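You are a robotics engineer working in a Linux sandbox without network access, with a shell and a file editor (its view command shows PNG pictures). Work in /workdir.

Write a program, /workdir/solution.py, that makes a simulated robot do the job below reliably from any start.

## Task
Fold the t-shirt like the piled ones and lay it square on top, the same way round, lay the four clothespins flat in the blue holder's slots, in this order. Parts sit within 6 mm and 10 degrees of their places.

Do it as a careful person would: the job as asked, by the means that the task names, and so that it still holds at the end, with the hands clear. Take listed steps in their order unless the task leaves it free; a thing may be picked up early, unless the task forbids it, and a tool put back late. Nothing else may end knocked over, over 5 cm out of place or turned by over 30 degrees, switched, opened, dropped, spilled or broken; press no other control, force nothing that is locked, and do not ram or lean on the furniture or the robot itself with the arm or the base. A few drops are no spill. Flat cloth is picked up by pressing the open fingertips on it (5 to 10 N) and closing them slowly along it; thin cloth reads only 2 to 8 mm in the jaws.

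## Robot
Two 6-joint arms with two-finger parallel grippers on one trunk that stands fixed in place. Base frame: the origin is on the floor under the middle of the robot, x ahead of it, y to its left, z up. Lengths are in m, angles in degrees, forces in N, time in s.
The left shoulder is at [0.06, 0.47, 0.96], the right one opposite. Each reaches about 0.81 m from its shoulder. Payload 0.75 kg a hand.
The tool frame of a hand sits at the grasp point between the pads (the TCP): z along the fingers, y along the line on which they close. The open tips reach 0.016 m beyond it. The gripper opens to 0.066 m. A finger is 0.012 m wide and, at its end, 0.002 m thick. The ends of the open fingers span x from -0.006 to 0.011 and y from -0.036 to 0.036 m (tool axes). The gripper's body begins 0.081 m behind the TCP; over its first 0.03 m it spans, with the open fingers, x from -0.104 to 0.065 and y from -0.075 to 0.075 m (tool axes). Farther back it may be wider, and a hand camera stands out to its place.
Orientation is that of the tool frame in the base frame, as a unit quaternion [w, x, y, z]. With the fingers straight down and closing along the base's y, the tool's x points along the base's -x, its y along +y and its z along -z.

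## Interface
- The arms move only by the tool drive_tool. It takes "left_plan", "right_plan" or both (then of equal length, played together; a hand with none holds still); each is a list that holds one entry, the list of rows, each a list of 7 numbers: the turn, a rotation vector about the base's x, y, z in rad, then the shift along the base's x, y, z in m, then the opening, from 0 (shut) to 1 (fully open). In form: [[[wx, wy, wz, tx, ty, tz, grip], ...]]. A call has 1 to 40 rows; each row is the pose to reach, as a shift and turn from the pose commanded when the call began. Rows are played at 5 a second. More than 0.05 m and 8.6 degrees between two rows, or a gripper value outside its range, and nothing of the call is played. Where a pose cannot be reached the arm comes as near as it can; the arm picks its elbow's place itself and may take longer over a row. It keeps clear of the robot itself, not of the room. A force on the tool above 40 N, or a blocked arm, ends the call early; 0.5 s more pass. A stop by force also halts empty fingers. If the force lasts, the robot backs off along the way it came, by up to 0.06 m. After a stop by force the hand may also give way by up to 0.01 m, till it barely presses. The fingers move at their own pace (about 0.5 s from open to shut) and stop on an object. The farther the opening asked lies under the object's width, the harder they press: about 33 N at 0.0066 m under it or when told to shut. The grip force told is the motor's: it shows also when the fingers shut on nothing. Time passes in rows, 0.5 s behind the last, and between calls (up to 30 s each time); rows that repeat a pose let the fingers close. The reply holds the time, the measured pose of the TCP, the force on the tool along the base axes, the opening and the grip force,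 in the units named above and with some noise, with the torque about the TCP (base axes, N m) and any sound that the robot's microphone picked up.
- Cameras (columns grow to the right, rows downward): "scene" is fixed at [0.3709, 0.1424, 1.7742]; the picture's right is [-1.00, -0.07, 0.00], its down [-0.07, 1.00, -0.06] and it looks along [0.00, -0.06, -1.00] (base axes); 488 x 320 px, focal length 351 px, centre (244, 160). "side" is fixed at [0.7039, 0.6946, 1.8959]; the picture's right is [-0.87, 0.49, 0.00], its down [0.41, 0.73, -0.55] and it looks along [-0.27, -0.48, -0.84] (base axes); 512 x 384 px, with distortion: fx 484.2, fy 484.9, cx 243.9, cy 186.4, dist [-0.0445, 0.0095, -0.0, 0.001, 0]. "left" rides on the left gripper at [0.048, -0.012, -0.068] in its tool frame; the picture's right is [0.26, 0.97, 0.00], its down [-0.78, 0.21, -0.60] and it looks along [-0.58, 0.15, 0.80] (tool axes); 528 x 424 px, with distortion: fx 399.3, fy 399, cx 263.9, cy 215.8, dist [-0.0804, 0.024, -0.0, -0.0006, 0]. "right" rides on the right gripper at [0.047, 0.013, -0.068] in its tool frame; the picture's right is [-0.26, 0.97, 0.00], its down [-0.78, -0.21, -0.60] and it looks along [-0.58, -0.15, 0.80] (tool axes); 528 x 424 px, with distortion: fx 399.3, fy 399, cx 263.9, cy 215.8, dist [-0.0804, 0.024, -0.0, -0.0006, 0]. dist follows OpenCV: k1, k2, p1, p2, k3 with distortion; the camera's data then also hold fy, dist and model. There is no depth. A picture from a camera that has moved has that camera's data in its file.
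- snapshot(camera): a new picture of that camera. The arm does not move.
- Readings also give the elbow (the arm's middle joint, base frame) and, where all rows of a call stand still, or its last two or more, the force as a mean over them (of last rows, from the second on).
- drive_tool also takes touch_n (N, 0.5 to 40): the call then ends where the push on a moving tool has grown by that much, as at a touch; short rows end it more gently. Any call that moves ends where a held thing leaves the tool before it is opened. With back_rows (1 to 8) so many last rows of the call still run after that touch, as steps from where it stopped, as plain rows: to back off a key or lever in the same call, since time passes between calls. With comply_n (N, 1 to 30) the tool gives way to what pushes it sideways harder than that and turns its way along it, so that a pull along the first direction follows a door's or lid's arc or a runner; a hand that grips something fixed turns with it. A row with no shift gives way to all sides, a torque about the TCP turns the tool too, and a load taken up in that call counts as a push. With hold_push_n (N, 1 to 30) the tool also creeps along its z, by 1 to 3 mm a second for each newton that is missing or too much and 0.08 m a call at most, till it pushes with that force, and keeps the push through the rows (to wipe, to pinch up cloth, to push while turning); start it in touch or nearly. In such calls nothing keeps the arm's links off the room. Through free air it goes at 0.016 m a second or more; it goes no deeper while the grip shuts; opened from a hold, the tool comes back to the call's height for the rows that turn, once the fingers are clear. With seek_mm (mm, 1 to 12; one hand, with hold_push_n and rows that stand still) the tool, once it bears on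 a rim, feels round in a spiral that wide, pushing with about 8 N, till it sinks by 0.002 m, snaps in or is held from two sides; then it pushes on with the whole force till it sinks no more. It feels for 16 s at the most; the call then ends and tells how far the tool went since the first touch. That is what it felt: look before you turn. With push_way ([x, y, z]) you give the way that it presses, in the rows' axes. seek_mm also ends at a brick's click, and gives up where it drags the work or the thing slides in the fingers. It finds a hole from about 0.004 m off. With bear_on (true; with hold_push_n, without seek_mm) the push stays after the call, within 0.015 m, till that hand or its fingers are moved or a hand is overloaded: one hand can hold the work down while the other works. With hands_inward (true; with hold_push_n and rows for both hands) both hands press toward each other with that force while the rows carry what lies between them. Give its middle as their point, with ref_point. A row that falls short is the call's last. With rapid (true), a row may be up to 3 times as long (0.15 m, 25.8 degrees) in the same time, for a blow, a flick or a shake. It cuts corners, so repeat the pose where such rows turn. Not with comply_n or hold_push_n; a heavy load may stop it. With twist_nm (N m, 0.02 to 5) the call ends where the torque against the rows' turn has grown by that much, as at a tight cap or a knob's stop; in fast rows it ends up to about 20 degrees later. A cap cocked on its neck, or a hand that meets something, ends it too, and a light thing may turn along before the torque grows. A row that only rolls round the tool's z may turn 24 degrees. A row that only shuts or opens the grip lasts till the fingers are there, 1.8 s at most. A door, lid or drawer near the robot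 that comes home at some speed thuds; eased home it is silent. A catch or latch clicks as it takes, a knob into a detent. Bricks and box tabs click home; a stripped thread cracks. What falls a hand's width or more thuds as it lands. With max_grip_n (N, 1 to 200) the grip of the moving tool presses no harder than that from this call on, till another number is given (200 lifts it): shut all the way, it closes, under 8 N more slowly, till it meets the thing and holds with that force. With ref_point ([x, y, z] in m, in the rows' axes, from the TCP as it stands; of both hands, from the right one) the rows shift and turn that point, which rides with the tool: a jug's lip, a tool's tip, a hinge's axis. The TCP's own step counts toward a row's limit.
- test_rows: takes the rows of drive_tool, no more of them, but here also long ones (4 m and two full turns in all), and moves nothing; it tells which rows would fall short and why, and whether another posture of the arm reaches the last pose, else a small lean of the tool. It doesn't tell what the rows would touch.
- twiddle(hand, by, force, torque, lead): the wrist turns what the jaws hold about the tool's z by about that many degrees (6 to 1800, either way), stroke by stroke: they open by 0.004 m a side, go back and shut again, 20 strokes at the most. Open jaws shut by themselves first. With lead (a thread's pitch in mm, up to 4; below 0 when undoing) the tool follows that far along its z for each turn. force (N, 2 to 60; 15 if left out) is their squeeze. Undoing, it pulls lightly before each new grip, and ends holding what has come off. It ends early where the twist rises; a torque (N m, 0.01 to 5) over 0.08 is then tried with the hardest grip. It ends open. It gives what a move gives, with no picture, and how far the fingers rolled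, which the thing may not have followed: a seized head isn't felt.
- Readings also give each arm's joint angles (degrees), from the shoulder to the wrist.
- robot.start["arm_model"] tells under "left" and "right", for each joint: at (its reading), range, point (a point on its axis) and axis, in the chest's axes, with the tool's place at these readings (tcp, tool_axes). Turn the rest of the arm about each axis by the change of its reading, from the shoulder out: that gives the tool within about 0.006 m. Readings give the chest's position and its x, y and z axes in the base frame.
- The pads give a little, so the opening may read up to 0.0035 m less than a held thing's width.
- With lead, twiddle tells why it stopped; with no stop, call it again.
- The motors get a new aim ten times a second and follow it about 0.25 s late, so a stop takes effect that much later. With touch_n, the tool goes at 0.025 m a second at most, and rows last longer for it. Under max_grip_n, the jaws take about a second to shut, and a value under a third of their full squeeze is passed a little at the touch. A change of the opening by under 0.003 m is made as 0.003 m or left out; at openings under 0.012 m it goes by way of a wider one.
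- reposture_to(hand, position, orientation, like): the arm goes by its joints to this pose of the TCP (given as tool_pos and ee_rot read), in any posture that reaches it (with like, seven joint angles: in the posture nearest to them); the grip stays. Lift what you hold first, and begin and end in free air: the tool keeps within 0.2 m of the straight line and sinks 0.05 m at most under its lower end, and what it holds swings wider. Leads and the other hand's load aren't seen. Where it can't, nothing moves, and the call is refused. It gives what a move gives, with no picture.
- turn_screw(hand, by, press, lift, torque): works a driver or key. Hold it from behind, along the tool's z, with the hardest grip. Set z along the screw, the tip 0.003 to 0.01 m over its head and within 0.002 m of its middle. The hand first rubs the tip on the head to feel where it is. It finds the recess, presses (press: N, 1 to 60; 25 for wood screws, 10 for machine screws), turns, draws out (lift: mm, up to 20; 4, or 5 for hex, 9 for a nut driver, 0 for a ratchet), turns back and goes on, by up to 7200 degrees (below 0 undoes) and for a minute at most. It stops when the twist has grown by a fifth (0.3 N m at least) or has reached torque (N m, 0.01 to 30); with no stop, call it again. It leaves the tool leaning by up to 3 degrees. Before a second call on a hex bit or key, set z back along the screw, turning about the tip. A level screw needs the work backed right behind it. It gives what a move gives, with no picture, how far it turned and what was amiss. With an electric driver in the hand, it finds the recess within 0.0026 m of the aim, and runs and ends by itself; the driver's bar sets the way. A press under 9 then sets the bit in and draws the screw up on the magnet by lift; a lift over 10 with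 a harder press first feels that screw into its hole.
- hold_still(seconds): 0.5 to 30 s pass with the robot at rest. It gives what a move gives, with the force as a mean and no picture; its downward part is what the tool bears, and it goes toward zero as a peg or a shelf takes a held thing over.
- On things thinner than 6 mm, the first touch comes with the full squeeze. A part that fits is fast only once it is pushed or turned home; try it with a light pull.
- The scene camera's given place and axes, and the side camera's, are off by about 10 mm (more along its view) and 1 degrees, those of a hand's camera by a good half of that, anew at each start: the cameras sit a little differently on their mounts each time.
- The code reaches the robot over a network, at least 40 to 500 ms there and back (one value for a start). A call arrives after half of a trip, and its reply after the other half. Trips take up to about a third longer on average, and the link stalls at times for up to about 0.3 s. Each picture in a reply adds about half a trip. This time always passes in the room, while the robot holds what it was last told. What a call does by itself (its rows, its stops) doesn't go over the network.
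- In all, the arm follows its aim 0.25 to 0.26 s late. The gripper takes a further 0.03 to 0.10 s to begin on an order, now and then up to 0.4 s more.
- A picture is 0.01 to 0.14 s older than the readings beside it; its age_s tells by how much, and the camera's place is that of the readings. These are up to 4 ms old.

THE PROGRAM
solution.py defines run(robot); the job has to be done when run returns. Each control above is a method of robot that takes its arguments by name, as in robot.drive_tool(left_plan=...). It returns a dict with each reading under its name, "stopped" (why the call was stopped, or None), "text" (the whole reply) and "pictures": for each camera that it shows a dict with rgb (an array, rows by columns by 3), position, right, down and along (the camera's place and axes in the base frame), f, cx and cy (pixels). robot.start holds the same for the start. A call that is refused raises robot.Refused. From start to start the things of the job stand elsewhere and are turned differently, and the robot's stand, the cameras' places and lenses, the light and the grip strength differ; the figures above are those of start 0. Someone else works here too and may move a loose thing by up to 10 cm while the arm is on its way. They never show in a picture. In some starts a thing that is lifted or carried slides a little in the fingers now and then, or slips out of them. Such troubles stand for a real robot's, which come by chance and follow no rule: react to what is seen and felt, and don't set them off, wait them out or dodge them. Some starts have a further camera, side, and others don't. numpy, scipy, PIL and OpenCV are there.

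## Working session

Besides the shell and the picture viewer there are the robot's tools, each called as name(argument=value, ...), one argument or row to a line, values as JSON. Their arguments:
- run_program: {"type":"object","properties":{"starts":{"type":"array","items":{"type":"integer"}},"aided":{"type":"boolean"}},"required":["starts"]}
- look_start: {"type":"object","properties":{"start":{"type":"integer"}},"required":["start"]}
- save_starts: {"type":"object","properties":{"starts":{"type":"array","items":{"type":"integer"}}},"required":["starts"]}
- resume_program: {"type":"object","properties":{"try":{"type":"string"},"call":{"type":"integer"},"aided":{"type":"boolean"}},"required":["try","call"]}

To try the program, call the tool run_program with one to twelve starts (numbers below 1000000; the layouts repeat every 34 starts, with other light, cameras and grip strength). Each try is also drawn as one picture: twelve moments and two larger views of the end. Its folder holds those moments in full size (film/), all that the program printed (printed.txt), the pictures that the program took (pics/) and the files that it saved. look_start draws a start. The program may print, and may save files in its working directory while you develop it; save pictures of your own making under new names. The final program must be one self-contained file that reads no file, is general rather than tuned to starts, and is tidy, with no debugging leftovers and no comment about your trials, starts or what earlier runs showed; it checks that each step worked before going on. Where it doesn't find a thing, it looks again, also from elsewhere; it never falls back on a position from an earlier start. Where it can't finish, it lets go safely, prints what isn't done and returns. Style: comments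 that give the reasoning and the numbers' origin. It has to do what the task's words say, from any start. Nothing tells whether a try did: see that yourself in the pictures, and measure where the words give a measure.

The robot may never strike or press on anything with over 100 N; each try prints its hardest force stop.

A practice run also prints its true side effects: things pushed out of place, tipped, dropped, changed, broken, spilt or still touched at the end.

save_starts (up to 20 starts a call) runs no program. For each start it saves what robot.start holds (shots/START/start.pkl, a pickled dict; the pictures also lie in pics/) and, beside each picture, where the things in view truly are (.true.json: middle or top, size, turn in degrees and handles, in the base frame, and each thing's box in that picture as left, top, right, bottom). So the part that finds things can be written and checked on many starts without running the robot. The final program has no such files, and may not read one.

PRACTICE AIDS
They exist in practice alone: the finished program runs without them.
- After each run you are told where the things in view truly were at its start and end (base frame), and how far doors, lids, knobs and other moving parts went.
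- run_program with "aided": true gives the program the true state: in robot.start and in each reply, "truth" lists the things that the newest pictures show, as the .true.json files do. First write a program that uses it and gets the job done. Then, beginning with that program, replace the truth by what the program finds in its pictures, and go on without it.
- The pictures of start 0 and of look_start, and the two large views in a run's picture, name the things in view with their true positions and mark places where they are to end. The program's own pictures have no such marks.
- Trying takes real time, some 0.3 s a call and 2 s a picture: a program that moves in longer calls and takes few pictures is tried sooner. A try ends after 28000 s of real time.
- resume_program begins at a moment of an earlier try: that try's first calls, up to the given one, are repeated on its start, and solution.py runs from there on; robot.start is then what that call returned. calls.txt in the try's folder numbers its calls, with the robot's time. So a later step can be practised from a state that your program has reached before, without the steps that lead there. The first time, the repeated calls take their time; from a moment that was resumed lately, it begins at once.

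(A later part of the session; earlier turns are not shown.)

View /workdir/pics/b.png

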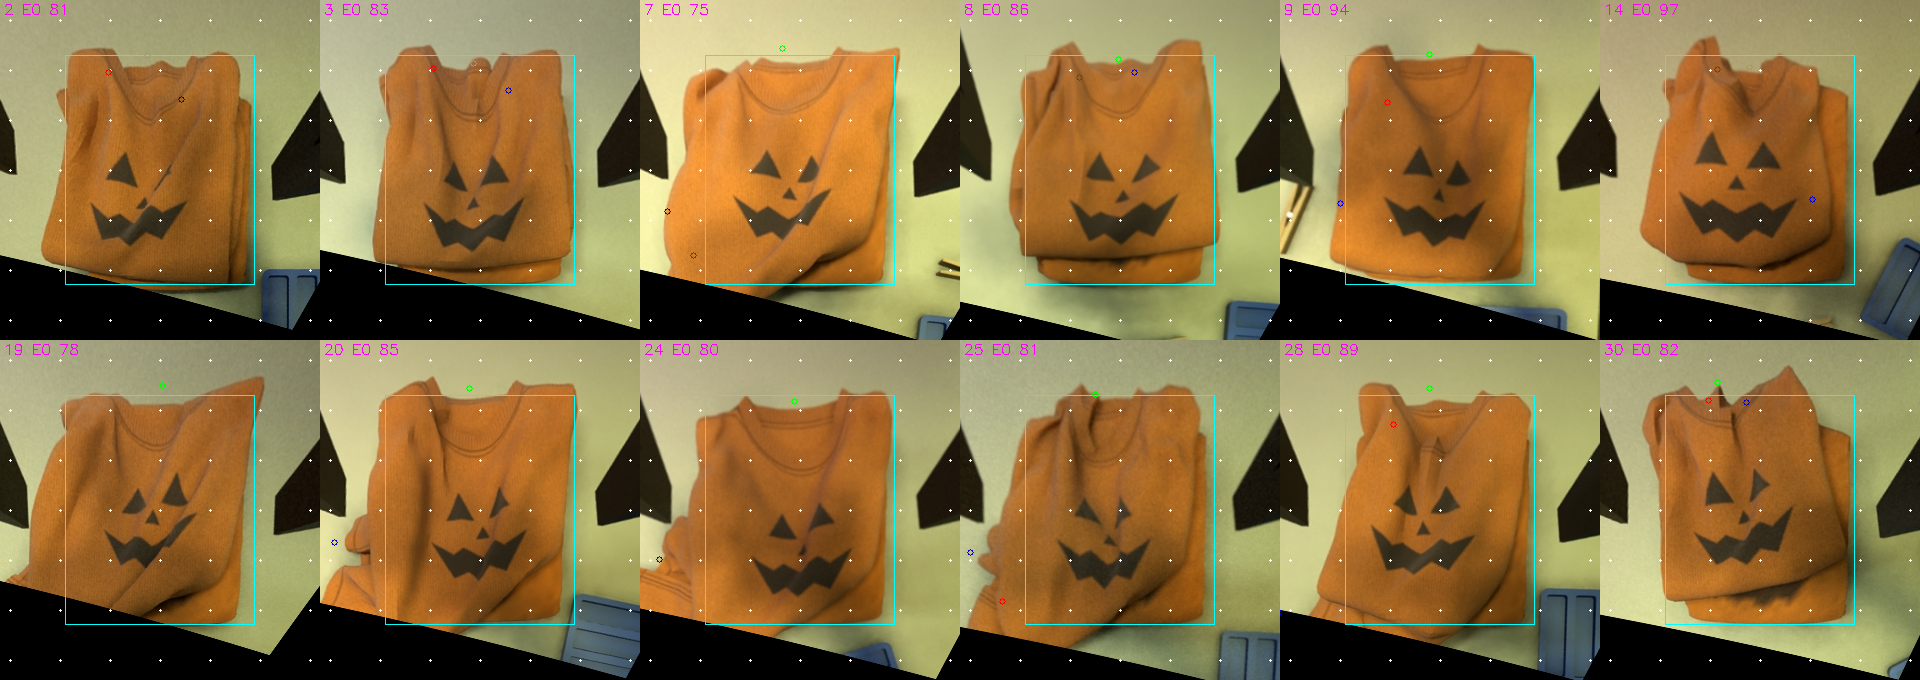

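View /workdir/pics/a.png

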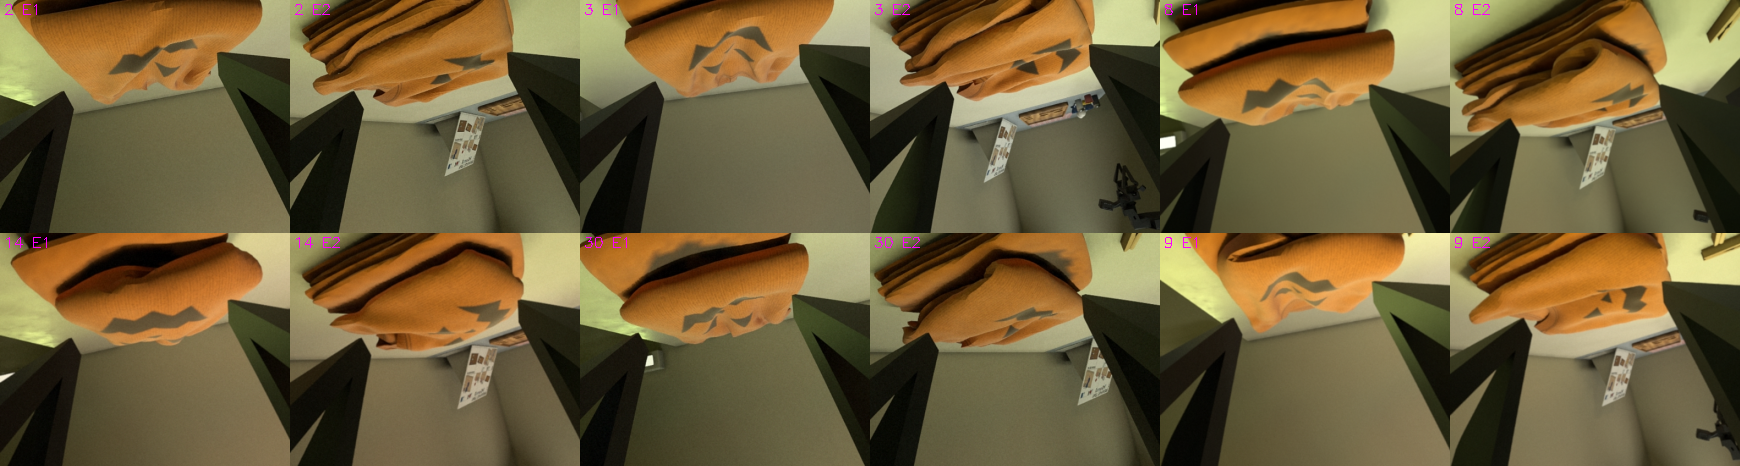

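```bash
cd /workdir; H=0.15 W=0.14 RES=0.0009 Z=0.02 C=6 python3 rect.py 027 T0 2 3 7 8 9 14 19 20 24 25 28 30; cp pics/a.png pics/b.png;  H=0.15 W=0.14 RES=0.0009 Z=0.02 C=6 python3 rect.py 027 Y0 2 3 7 8 9 14 19 20 24 25 28 30; cp pics/a.png pics/c.png; H=0.26 W=0.14 RES=0.0009 Z=0.01 C=6 python3 rect.py 027 Rcuff 2 3 7 8 9 14 19 20 24 25 28 30; sed -n '/== H/,/== B/p' runs/027_start7/log.txt | cut -c1-210
```

```text
== H
  pic H0 left
  edge -4.5
pinch True t=338.5 l tip=[ 9.  -6.5  8.9] z=[ 0.17 -0.58 -0.8 ] q=[  27.   27.  130.  104.   25. -151.] F=[-1.9  1.6  7.3] gap=0.0035 
  pic H1 right
  edge -12.5
pinch True t=345.1 r tip=[-0.   4.3  6.6] z=[ 0.12  0.59 -0.8 ] q=[ 58.  57.  63.  29.  30. -56.] F=[-2.7 -4.5  7.9] gap=0.0045 
>> Htop [(17, -2, 245), (2, 7, 232), (215, -45, 6), (204, 38, 20), (272, 5, 2)] 0.33 252
top t=349.9 l tip=[  0.8  44.9 226.2] z=[ 0.01 -0.57 -0.82] q=[ 32. -13. 128.  40.  50. -74.] F=[-2.9  1.5 -0.7] gap=0.0035 
top t=349.9 r tip=[  1.4 -46.3 234.1] z=[-0.    0.58 -0.82] q=[ 62.  34.  60.  20.  58. -37.] F=[3.7 6.5 0.7] gap=0.0038 
>> Hdown [(214, -17, 35), (191, 6, 36), (217, -46, 6), (206, 37, 20), (273, 4, 2)] 0.29 49
down t=355.0 l tip=[180.9  43.7  28.1] z=[ 0.01 -0.58 -0.81] q=[  18.   36.  102.   57.   41. -109.] F=[-3.4  0.7  2.4] gap=0.0035 
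down t=355.0 r tip=[187.7 -51.2  32. ] z=[ 0.26  0.7  -0.67] q=[ 49.  63.  51.  40.  26. -69.] F=[-1.3 -1.6  1.4] gap=0.0038 
   SHORT right 0.028 [ 0.32 -0.49  1.02]  []
== T
  pic T0 left
  fit (5.3, -4.5, 5.5) [244. 175.] 0.61 [0.447 0.156] 6.5
   SHORT left 0.021 [0.47  0.158 0.84 ]  []
  pic T1 left
  fit (-1.8, 2.7, 3.9) [255. 175.] 0.67 [0.467 0.153] 195.9
== M
  pic M0 right
  pic M1 right
  fit (0.4, 0.5, 0.1) [221. 183.] 0.96 [ 0.732 -0.202] 5.7
   SHORT right 0.036 [ 0.563 -0.08   0.778]  []
   SHORT right 0.07 [ 0.595 -0.098  0.84 ]  []
  pic M2 right
  pic M3 right
  fit (6.4, -3.3, -0.3) [221. 183.] 0.84 [ 0.575 -0.081] 5.4
== Y
  pic Y0 left
  fit (1.5, -1.6, -0.1) [257. 175.] 0.68 [0.467 0.155] 195.8
  pic Y1 left
  edge -18.5
pinch True t=462.1 l tip=[15.6  1.8  5. ] z=[ 0.17 -0.28 -0.94] q=[  36.   26.  123.   31.   14. -137.] F=[-3.9  3.7  9.9] gap=0.0045 
  pic Y2 right
  edge 5.0
pinch True t=468.5 r tip=[40.5 -1.6  3.3] z=[ 0.14  0.34 -0.93] q=[  55.   67.   39.    6.   56. -131.] F=[-3.  -5.5  5. ] gap=0.0061 
>> Yhung [(-88, 106, 1), (-53, 133, 2), (-106, 15, 176), (-114, 26, 157), (-179, 15, 242)] 0.21 282
hung t=477.6 l tip=[-143.2   78.8  252.5] z=[ 0.31 -0.53 -0.79] q=[ 51.  24.  76.  10.  42. -34.] F=[ 5.2 -4.8  0. ] gap=0.0038 
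hung t=477.6 r tip=[-147.4  -57.   248.4] z=[ 0.21  0.58 -0.79] q=[ 30.   8.  99.  34.  49. -84.] F=[ 4.1  3.3 -0.2] gap=0.0035 
>> Ylaid [(-88, 105, 2), (-43, 132, 3), (48, 23, 43), (-14, 48, 43), (115, 25, 89)] 0.33 106
laid t=487.4 l tip=[81.5 79.9 72.5] z=[ 0.53 -0.58 -0.62] q=[35. 63. 46. 28. 21. 28.] F=[ 0.1 -1.2  1.3] gap=0.0038 
laid t=487.4 r tip=[ 77.5 -58.2  70. ] z=[ 0.29  0.63 -0.72] q=[20. 62. 43. 42. 51. -7.] F=[-7.7 -2.8  2. ] gap=0.0035 
   SHORT left 0.024 [0.32 0.49 1.02]  []
== E
  pic E0 right
>> E [(-85, 107, 2), (-41, 132, 3), (49, 24, 42), (-12, 49, 43), (121, 17, 37)] 0.36 75
  centre (-27.0, 49.1) pile (-144.6, 136.6, 0.4) believed (1.0, 0.2, -0.6) lower [(13.7, 5.6, -3.0)]
  pic E1 right
  pic E2 right
== B
```

View /workdir/pics/b.png

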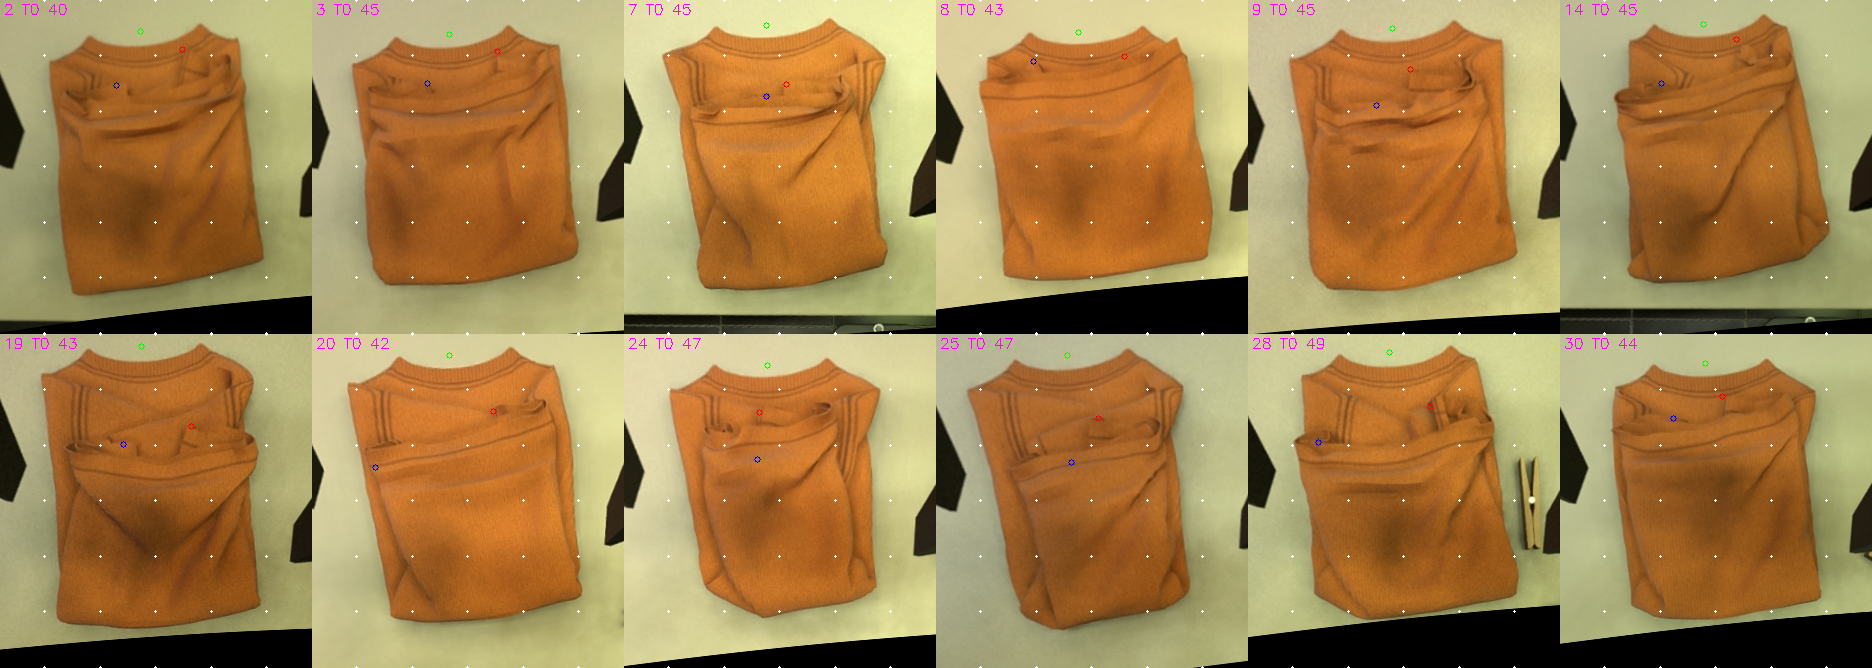

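View /workdir/pics/c.png

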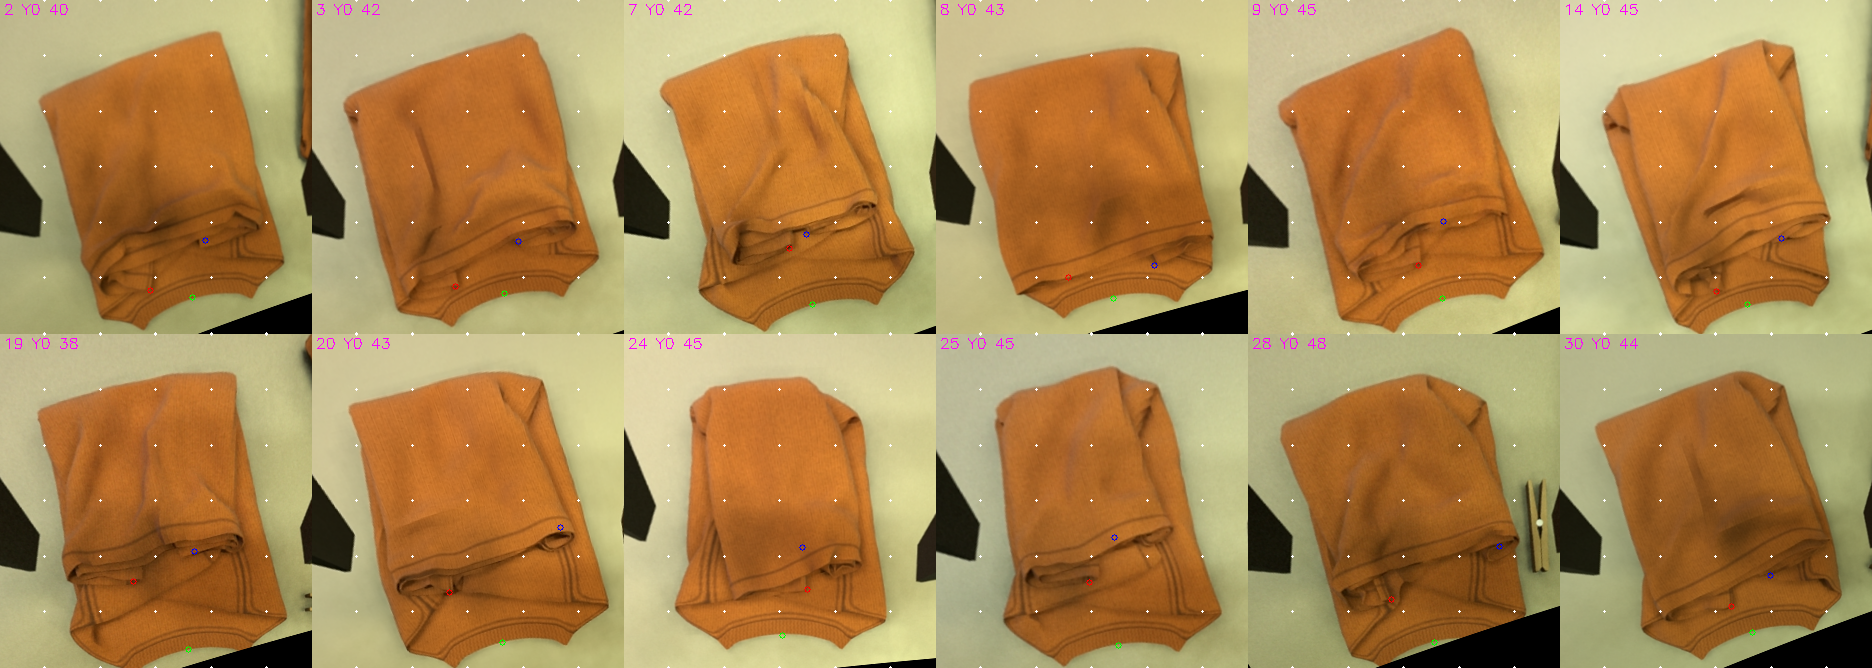

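View /workdir/pics/a.png

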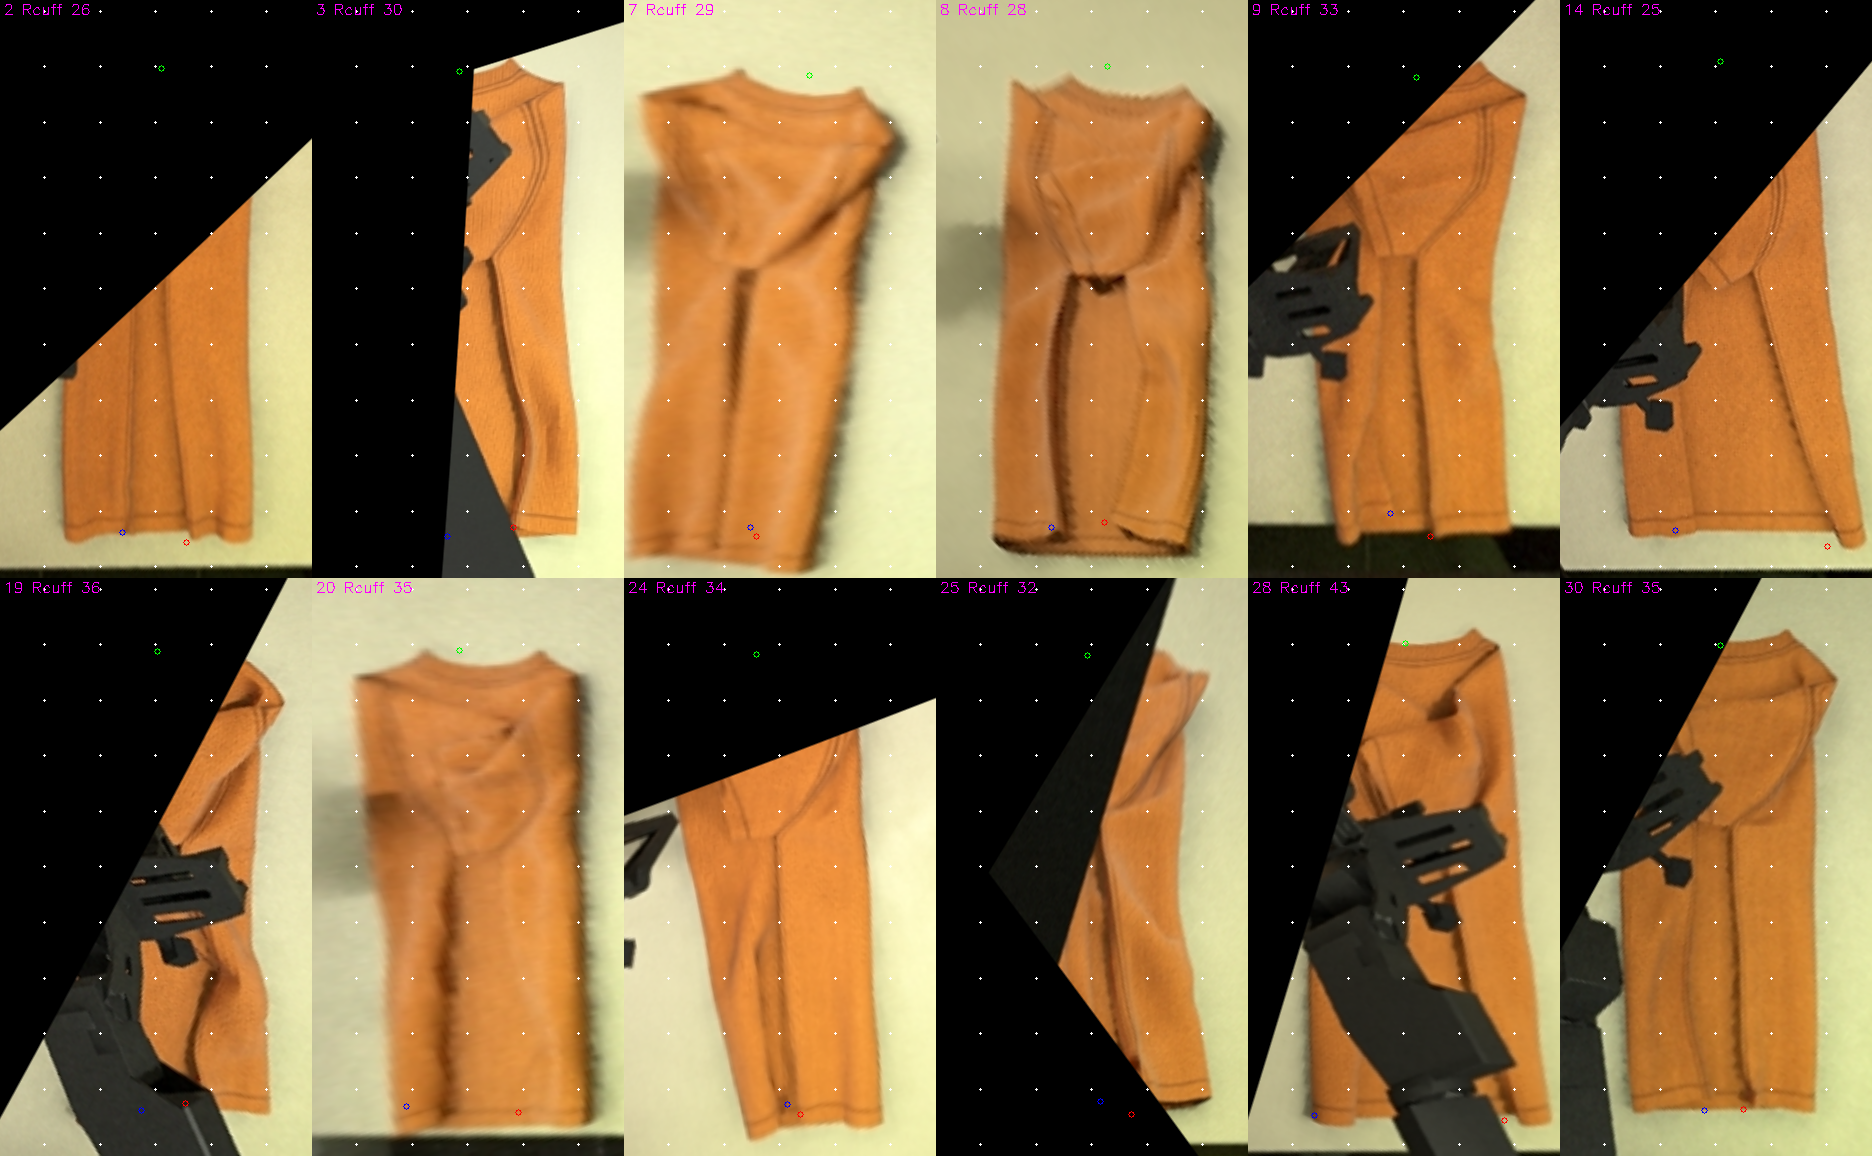

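```bash
cd /workdir; for s in 2 3 7 8 9 14 19 20 24 25 28 30; do echo "-- $s"; sed -n '/== H/,/== T/p' runs/027_start$s/log.txt | grep -E "pinch|top t|down t|edge" | sed -E 's/t=[0-9.]+ //; s/ z=.*F=/ F=/' | tr '\n' '|' | tr -s ' '; echo; sed -n '/== Y/,/== E/p' runs/027_start$s/log.txt | grep -E "fit|pinch|hung t|laid t|edge" | sed -E 's/t=[0-9.]+ //; s/ z=.*F=/ F=/' | tr '\n' '|' | tr -s ' '; echo; done; grep -H "SHORT" runs/027_*/log.txt | grep -iE "force|block" | cut -c1-220
```

```text
-- 2
 edge -0.5|pinch True l tip=[12.5 -7.4 8.4] F=[-3.5 1.8 8.7] gap=0.0051 | edge -18.0|pinch True r tip=[-4.7 4. 7. ] F=[-2. -4.8 8.2] gap=0.0055 |top l tip=[ 0.9 58.9 231. ] F=[ 3.4 -1.1 0. ] gap=0.0047 |top r tip=[ 0.6 -62.6 243.3] F=[4.2 6.8 0.6] gap=0.0035 |down l tip=[184.7 59.5 28.7] F=[-4.3 1.3 1.4] gap=0.0051 |down r tip=[196. -62.5 26.9] F=[-5.6 -6.2 2.7] gap=0.0035 |
 fit (1.6, -0.6, -0.1) [243. 179.] 0.67 [0.454 0.161] 195.2| edge -2.0|pinch True l tip=[30.4 -0.4 7.2] F=[-3.1 3.9 6.4] gap=0.0074 | edge 3.0|pinch True r tip=[39. -1.5 5.5] F=[-4.3 -7.7 6.3] gap=0.0066 |hung l tip=[-137.2 66.1 250.5] F=[ 4.9 -6.3 0.5] gap=0.007 |hung r tip=[-140.6 -60.9 248.7] F=[ 3.4 5.3 -0.5] gap=0.0062 |laid l tip=[71. 66.5 73.6] F=[ 1.1 -0.3 0.4] gap=0.0066 |laid r tip=[ 70.6 -62. 67.7] F=[-8.3 -1.9 1.1] gap=0.0062 |
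-- 3
 edge 1.0|pinch True l tip=[14.9 -6.4 9.3] F=[-1.8 2.8 8.6] gap=0.0065 | edge -10.5|pinch True r tip=[-1.8 3.7 8.8] F=[-2.4 -4.5 6.4] gap=0.0034 |top l tip=[ 0.4 64.8 235.1] F=[-3. 1.3 -0.7] gap=0.0053 |top r tip=[ -0.6 -66.3 250.7] F=[3.3 6. 0.5] gap=0.0034 |down l tip=[196.2 64.2 28.5] F=[ 0.6 -0.5 -2.8] gap=0.0053 |down r tip=[208.7 -66.5 29.3] F=[-4. -3.6 2. ] gap=0.0034 |
 fit (2.7, -0.8, -0.2) [239. 192.] 0.73 [0.435 0.161] 195.1| edge -3.0|pinch True l tip=[35.5 4. 8.7] F=[-2.7 4.1 9.2] gap=0.0072 | edge -2.0|pinch True r tip=[34.5 -0.8 8. ] F=[-4.8 -7.2 7.5] gap=0.008 |hung l tip=[-132.7 67.9 247. ] F=[-0.4 0.9 -2.9] gap=0.0072 |hung r tip=[-138. -67.9 251.4] F=[3.8 3.2 0.7] gap=0.0076 |laid l tip=[63.5 68.9 71.3] F=[ 2.4 -2.3 0. ] gap=0.0072 |laid r tip=[ 70.4 -69.7 73.8] F=[-9.4 0.1 2.2] gap=0.0076 |
-- 7
 edge -4.5|pinch True l tip=[ 9. -6.5 8.9] F=[-1.9 1.6 7.3] gap=0.0035 | edge -12.5|pinch True r tip=[-0. 4.3 6.6] F=[-2.7 -4.5 7.9] gap=0.0045 |top l tip=[ 0.8 44.9 226.2] F=[-2.9 1.5 -0.7] gap=0.0035 |top r tip=[ 1.4 -46.3 234.1] F=[3.7 6.5 0.7] gap=0.0038 |down l tip=[180.9 43.7 28.1] F=[-3.4 0.7 2.4] gap=0.0035 |down r tip=[187.7 -51.2 32. ] F=[-1.3 -1.6 1.4] gap=0.0038 |
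 fit (1.5, -1.6, -0.1) [257. 175.] 0.68 [0.467 0.155] 195.8| edge -18.5|pinch True l tip=[15.6 1.8 5. ] F=[-3.9 3.7 9.9] gap=0.0045 | edge 5.0|pinch True r tip=[40.5 -1.6 3.3] F=[-3. -5.5 5. ] gap=0.0061 |hung l tip=[-143.2 78.8 252.5] F=[ 5.2 -4.8 0. ] gap=0.0038 |hung r tip=[-147.4 -57. 248.4] F=[ 4.1 3.3 -0.2] gap=0.0035 |laid l tip=[81.5 79.9 72.5] F=[ 0.1 -1.2 1.3] gap=0.0038 |laid r tip=[ 77.5 -58.2 70. ] F=[-7.7 -2.8 2. ] gap=0.0035 |
-- 8
 edge -1.0|pinch True l tip=[ 6.3 -1.6 8.1] F=[-2.7 1.2 11. ] gap=0.0056 | edge -22.0|pinch True r tip=[-10.6 7.7 5.3] F=[-3.2 -5.4 7.4] gap=0.0024 |top l tip=[ -1.5 78.6 236. ] F=[ 2.3 -0.6 -1.8] gap=0.0034 |top r tip=[ 0.6 -72.9 248.4] F=[ 0.5 -0.6 -1.4] gap=0.0024 |down l tip=[191.2 80.2 27.4] F=[-4.6 0.7 1.9] gap=0.0036 |down r tip=[201.1 -75.3 32.8] F=[1.3 1.2 0.9] gap=0.002 |
 fit (1.9, -1.1, -0.0) [237. 195.] 0.63 [0.435 0.159] 190.7| edge 6.5|pinch True l tip=[40.3 3.1 7.2] F=[-3. 4. 9.2] gap=0.0077 | edge None|pinch True r tip=[33. -7.7 8.2] F=[-3.3 -6.5 6.7] gap=0.0066 |hung l tip=[-136.8 62. 242.7] F=[ 4.3 -10.9 0.1] gap=0.0075 |hung r tip=[-137.6 -73.8 244.5] F=[0.2 2.1 1.7] gap=0.0065 |laid l tip=[66.3 64.6 72.1] F=[ 5.6 -8.4 -2. ] gap=0.0075 |laid r tip=[ 66.5 -74.4 73.9] F=[0.3 4.6 1.2] gap=0.0065 |
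-- 9
 edge 0.0|pinch True l tip=[14.2 -6.1 9.6] F=[-1.9 1.6 7.6] gap=0.0056 | edge -5.5|pinch True r tip=[4.1 5.1 8.1] F=[-1.9 -3.1 7.3] gap=0.0063 |top l tip=[ 0.5 55.9 233.7] F=[ 0. 0.5 -2.2] gap=0.0052 |top r tip=[ 0.5 -56.7 240.3] F=[2.7 5.5 0.7] gap=0.0056 |down l tip=[188.2 56.7 30.2] F=[-1.3 0.2 -1.4] gap=0.0052 |down r tip=[194.5 -57.8 28.3] F=[-6.2 -5.6 2.4] gap=0.0056 |
 fit (2.0, -0.6, -0.3) [247. 188.] 0.64 [0.435 0.158] 197.9| edge -5.5|pinch True l tip=[27.8 5.4 7.5] F=[-3.7 4.8 9.4] gap=0.0041 | edge -2.5|pinch True r tip=[33.5 1.2 4.1] F=[-2. -5.6 6.1] gap=0.0048 |hung l tip=[-130.4 73.7 244.6] F=[ 3.7 -7.6 1.3] gap=0.0041 |hung r tip=[-132.9 -69.5 251.3] F=[0.9 0.7 2.3] gap=0.0048 |laid l tip=[76.3 75.8 69.7] F=[-0.6 0.3 1.8] gap=0.0041 |laid r tip=[ 83.7 -68.5 69.2] F=[-4.7 -1.3 1.3] gap=0.0048 |
-- 14
 edge 0.0|pinch True l tip=[ 6.5 -2. 8. ] F=[-3.3 1.4 11.4] gap=0.0046 | edge -21.5|pinch True r tip=[-9.1 9. 5.9] F=[-3.2 -4.7 7.3] gap=0.0046 |top l tip=[ 1.8 64.2 235.3] F=[ 4. -2. 0.5] gap=0.0042 |top r tip=[ 2.1 -58.8 243.5] F=[4.1 6.4 0.6] gap=0.0032 |down l tip=[188.7 66.1 27.3] F=[-0.9 -1.1 -2.4] gap=0.0046 |down r tip=[199.6 -58.2 29.5] F=[-4. -4.2 2.6] gap=0.0032 |
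 fit (2.3, 0.8, -0.4) [243. 172.] 0.53 [0.452 0.154] 196.5| edge 0.5|pinch True l tip=[34.9 5.8 9.4] F=[-2.9 3.9 7.6] gap=0.008 | edge 14.0|pinch True r tip=[50.1 -2.9 4. ] F=[-3.5 -7.2 5.4] gap=0.0056 |hung l tip=[-137.8 57.7 242.7] F=[ 4.7 -6.6 0.4] gap=0.0073 |hung r tip=[-141.1 -45.4 244.9] F=[ 3.9 5.6 -0.6] gap=0.0046 |laid l tip=[66.7 60.6 68.1] F=[-2.6 1.9 2.4] gap=0.007 |laid r tip=[ 63.6 -44.6 68.4] F=[-5.1 -2.1 1.9] gap=0.0032 |
-- 19
 edge 0.5|pinch True l tip=[12.9 -6.3 8.2] F=[-3.7 1.4 9. ] gap=0.0047 | edge -14.5|pinch True r tip=[-2.8 7.3 7.2] F=[-3.1 -4.4 7.5] gap=0.0031 |top l tip=[ 0.8 63.3 217.6] F=[-0.4 0.6 -3. ] gap=0.0044 |top r tip=[ 0.7 -60.8 219.6] F=[ 3.4 5.6 -0.6] gap=0.0031 |down l tip=[168.9 62.8 26.6] F=[-4.4 0.1 1.7] gap=0.0044 |down r tip=[174. -64.4 32.6] F=[1.1 2.1 1.4] gap=0.0031 |
 fit (2.0, -1.1, 0.0) [267. 187.] 0.77 [0.486 0.159] 191.6| edge -0.5|pinch True l tip=[34.9 2.2 3.8] F=[-3.5 2.9 8.4] gap=0.0047 | edge -3.5|pinch True r tip=[31.3 -0.8 3.8] F=[-4. -7.2 6.6] gap=0.0049 |hung l tip=[-152.7 68.4 244.3] F=[ 2.9 -5. -0.5] gap=0.0031 |hung r tip=[-153.6 -70.6 251.8] F=[-4.5 -1.2 -0.6] gap=0.0044 |laid l tip=[84.3 68.2 61.1] F=[-1.4 1. 2.5] gap=0.0029 |laid r tip=[ 88. -73.7 62.7] F=[-5.1 -1.2 1.8] gap=0.0044 |
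-- 20
 edge 2.5|pinch True l tip=[14.3 -5.2 11.4] F=[-4.1 1.7 8.6] gap=0.0062 | edge -11.5|pinch True r tip=[8.5 3.2 6.9] F=[-2.6 -4.8 8.4] gap=0.0056 |top l tip=[ 1.4 60.7 233.7] F=[ 3. -2.6 1.1] gap=0.0028 |top r tip=[ 5.3 -61.7 239.3] F=[ 1.1 1.2 -1.9] gap=0.0036 |down l tip=[190.1 60.2 28.6] F=[-4.4 0.9 1.2] gap=0.0028 |down r tip=[195.5 -62. 30.5] F=[-5.4 -5.1 1.8] gap=0.0036 |
 fit (-0.1, 0.4, -0.3) [261. 191.] 0.74 [0.431 0.148] 193.7| edge -2.0|pinch True l tip=[37.6 7.3 6.5] F=[-2.9 3. 9.5] gap=0.0048 | edge -1.5|pinch True r tip=[34.6 -0.5 3.5] F=[-3.8 -7.3 5.5] gap=0.005 |hung l tip=[-147.4 64.5 238.7] F=[-0.2 -0.1 -1.7] gap=0.0045 |hung r tip=[-148.4 -70.3 251.8] F=[2.8 2.7 0.1] gap=0.0034 |laid l tip=[76.6 69.3 70.4] F=[-1.5 -0.6 -0.3] gap=0.0042 |laid r tip=[ 83.7 -69.4 71.3] F=[ 0.6 0.3 -2.1] gap=0.0034 |
-- 24
 edge -3.0|pinch True l tip=[11.2 -6.7 12.4] F=[-2.7 1.2 8.4] gap=0.0062 | edge -9.0|pinch True r tip=[2.5 8.9 9. ] F=[-3.4 -4.8 8.1] gap=0.0046 |top l tip=[ 1.5 40.3 233.9] F=[-2.1 2.7 -0.9] gap=0.0035 |top r tip=[ 2.1 -38.1 244.8] F=[ 0.1 1.6 -2.2] gap=0.0043 |down l tip=[190.6 39.5 29.2] F=[-3.6 1.5 2.9] gap=0.0035 |down r tip=[200.9 -38. 29.7] F=[-4.6 -4.6 3.7] gap=0.0043 |
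 fit (1.8, 1.9, -1.3) [248. 173.] 0.5 [0.447 0.163] 180.8| edge -10.0|pinch True l tip=[22.8 -2.3 5.1] F=[-4.3 3.3 10. ] gap=0.0049 | edge -7.5|pinch True r tip=[25.6 -4.5 4.1] F=[-3.5 -7.4 5.6] gap=0.0046 |hung l tip=[-137.3 70.2 251.8] F=[ 3. -6.5 1. ] gap=0.0046 |hung r tip=[-142.7 -71.1 247.5] F=[-0.1 0.4 2.5] gap=0.0043 |laid l tip=[78.3 72.2 70.2] F=[0.2 0.1 1. ] gap=0.0046 |laid r tip=[ 71.4 -70.2 70.5] F=[-5.4 -0.3 2. ] gap=0.0043 |
-- 25
 edge 1.0|pinch True l tip=[14.8 -2.1 10.2] F=[-1.4 0.9 7. ] gap=0.003 | edge -14.0|pinch True r tip=[-2.2 7.6 8.2] F=[-2.7 -5.8 7.6] gap=0.0054 |top l tip=[ -0.8 51.3 225.3] F=[-2.8 2.6 -1.3] gap=0.0027 |top r tip=[ 2.1 -45. 236. ] F=[5.1 9. 0.8] gap=0.003 |down l tip=[182.4 51.9 30. ] F=[-2.8 0.7 1.5] gap=0.0027 |down r tip=[182.2 -48.3 32.2] F=[-0.5 -0.6 3.6] gap=0.003 |
 fit (2.0, 0.5, -0.4) [262. 168.] 0.54 [0.437 0.159] 190.0| edge -18.0|pinch True l tip=[21.8 2.9 3.8] F=[-2.7 3.6 8.1] gap=0.0049 | edge None|pinch True r tip=[36.7 -3.4 6.8] F=[-4.9 -8.5 6.2] gap=0.0046 |hung l tip=[-146.2 69.7 246. ] F=[-0.3 -1. -1.5] gap=0.0046 |hung r tip=[-147.7 -57.8 248.5] F=[ 4.6 2.6 -0.2] gap=0.0043 |laid l tip=[80.2 72.2 70.2] F=[ 0.6 -0.5 1.6] gap=0.0046 |laid r tip=[ 78.4 -59.1 69.6] F=[-6.3 -2. 1.2] gap=0.0043 |
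-- 28
 edge -4.0|pinch True l tip=[ 9.6 -5.5 9. ] F=[-4. 0.8 8. ] gap=0.0076 | edge -12.0|pinch True r tip=[2.5 6.2 6.3] F=[-3.6 -4.1 8.1] gap=0.0044 |top l tip=[ 0.8 67.9 233. ] F=[-0.7 0.4 -2.5] gap=0.0062 |top r tip=[ 2. -66.3 233.1] F=[4.1 5.7 0.7] gap=0.0041 |down l tip=[188. 68.4 26.8] F=[-1. -0.5 -1.6] gap=0.0062 |down r tip=[187.7 -67.1 28.6] F=[-5.7 -5.9 2.8] gap=0.0041 |
 fit (0.5, -0.4, 0.2) [255. 178.] 0.54 [0.455 0.157] 194.4| edge -2.5|pinch True l tip=[33.7 -2.3 6.2] F=[-2.3 3. 9.8] gap=0.0048 | edge 6.5|pinch True r tip=[43.2 -2.6 4. ] F=[-3.9 -6.8 6.1] gap=0.0053 |hung l tip=[-147.8 62.3 254.2] F=[ 5.2 -5.1 1.2] gap=0.0046 |hung r tip=[-147.7 -56.5 246.2] F=[ 3.5 2.9 -0.8] gap=0.0048 |laid l tip=[79. 62.4 73.3] F=[-2.4 5.7 2.8] gap=0.0044 |laid r tip=[ 75.6 -54.4 69.3] F=[-6.8 -1.5 1.7] gap=0.0046 |
-- 30
 edge -1.5|pinch True l tip=[12.7 -6.5 8.7] F=[-2.8 1.4 10.1] gap=0.0049 | edge -10.5|pinch True r tip=[1.4 6.9 8.1] F=[-2.3 -4.3 7.1] gap=0.0041 |top l tip=[ -1.2 59.3 237.3] F=[ 0.3 1.2 -2.1] gap=0.0043 |top r tip=[ 1.1 -57.5 247. ] F=[3.4 6.3 0. ] gap=0.0038 |down l tip=[193. 60. 28.2] F=[-4.3 0.8 1.3] gap=0.0043 |down r tip=[201. -59.1 28.3] F=[-5.8 -5.5 3.3] gap=0.0038 |
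 fit (0.2, 0.1, -0.2) [245. 179.] 0.7 [0.435 0.155] 196.1| edge -8.0|pinch True l tip=[26.8 6.4 9.6] F=[-4.1 4.5 9.4] gap=0.0081 | edge 4.0|pinch True r tip=[44.3 2.3 8. ] F=[-4.7 -7.8 7.6] gap=0.0081 |hung l tip=[-138.5 69.5 246.7] F=[ 2.6 -7.6 0.5] gap=0.007 |hung r tip=[-143.2 -53.6 251.5] F=[ 2.7 6.1 -0.8] gap=0.0075 |laid l tip=[58.7 68.9 68.7] F=[-3.4 -3.2 2.9] gap=0.0072 |laid r tip=[ 64.3 -52. 72.4] F=[1.3 4.1 1.6] gap=0.0075 |
runs/027_start14/log.txt:   SHORT left 0.013 [ 0.501 -0.065  0.751] stopped in row 5 (left hand): the force on the tool passed its limit at 40 N (the readings []
runs/027_start3/log.txt:   SHORT left 0.021 [ 0.571 -0.048  0.751] stopped in row 4 (left hand): the force on the tool passed its limit at 40 N (the readings []
runs/027_start3/log.txt:   SHORT left 0.025 [ 0.556 -0.061  0.751] stopped in row 4 (left hand): the force on the tool passed its limit at 40 N (the readings []
runs/027_start9/log.txt:   SHORT left 0.043 [ 0.463 -0.103  0.751] stopped in row 4 (left hand): the force on the tool passed its limit at 40 N (the readings []
runs/027_start9/log.txt:   SHORT left 0.032 [ 0.471 -0.107  0.751] stopped in row 5 (left hand): the force on the tool passed its limit at 40 N (the readings []
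```

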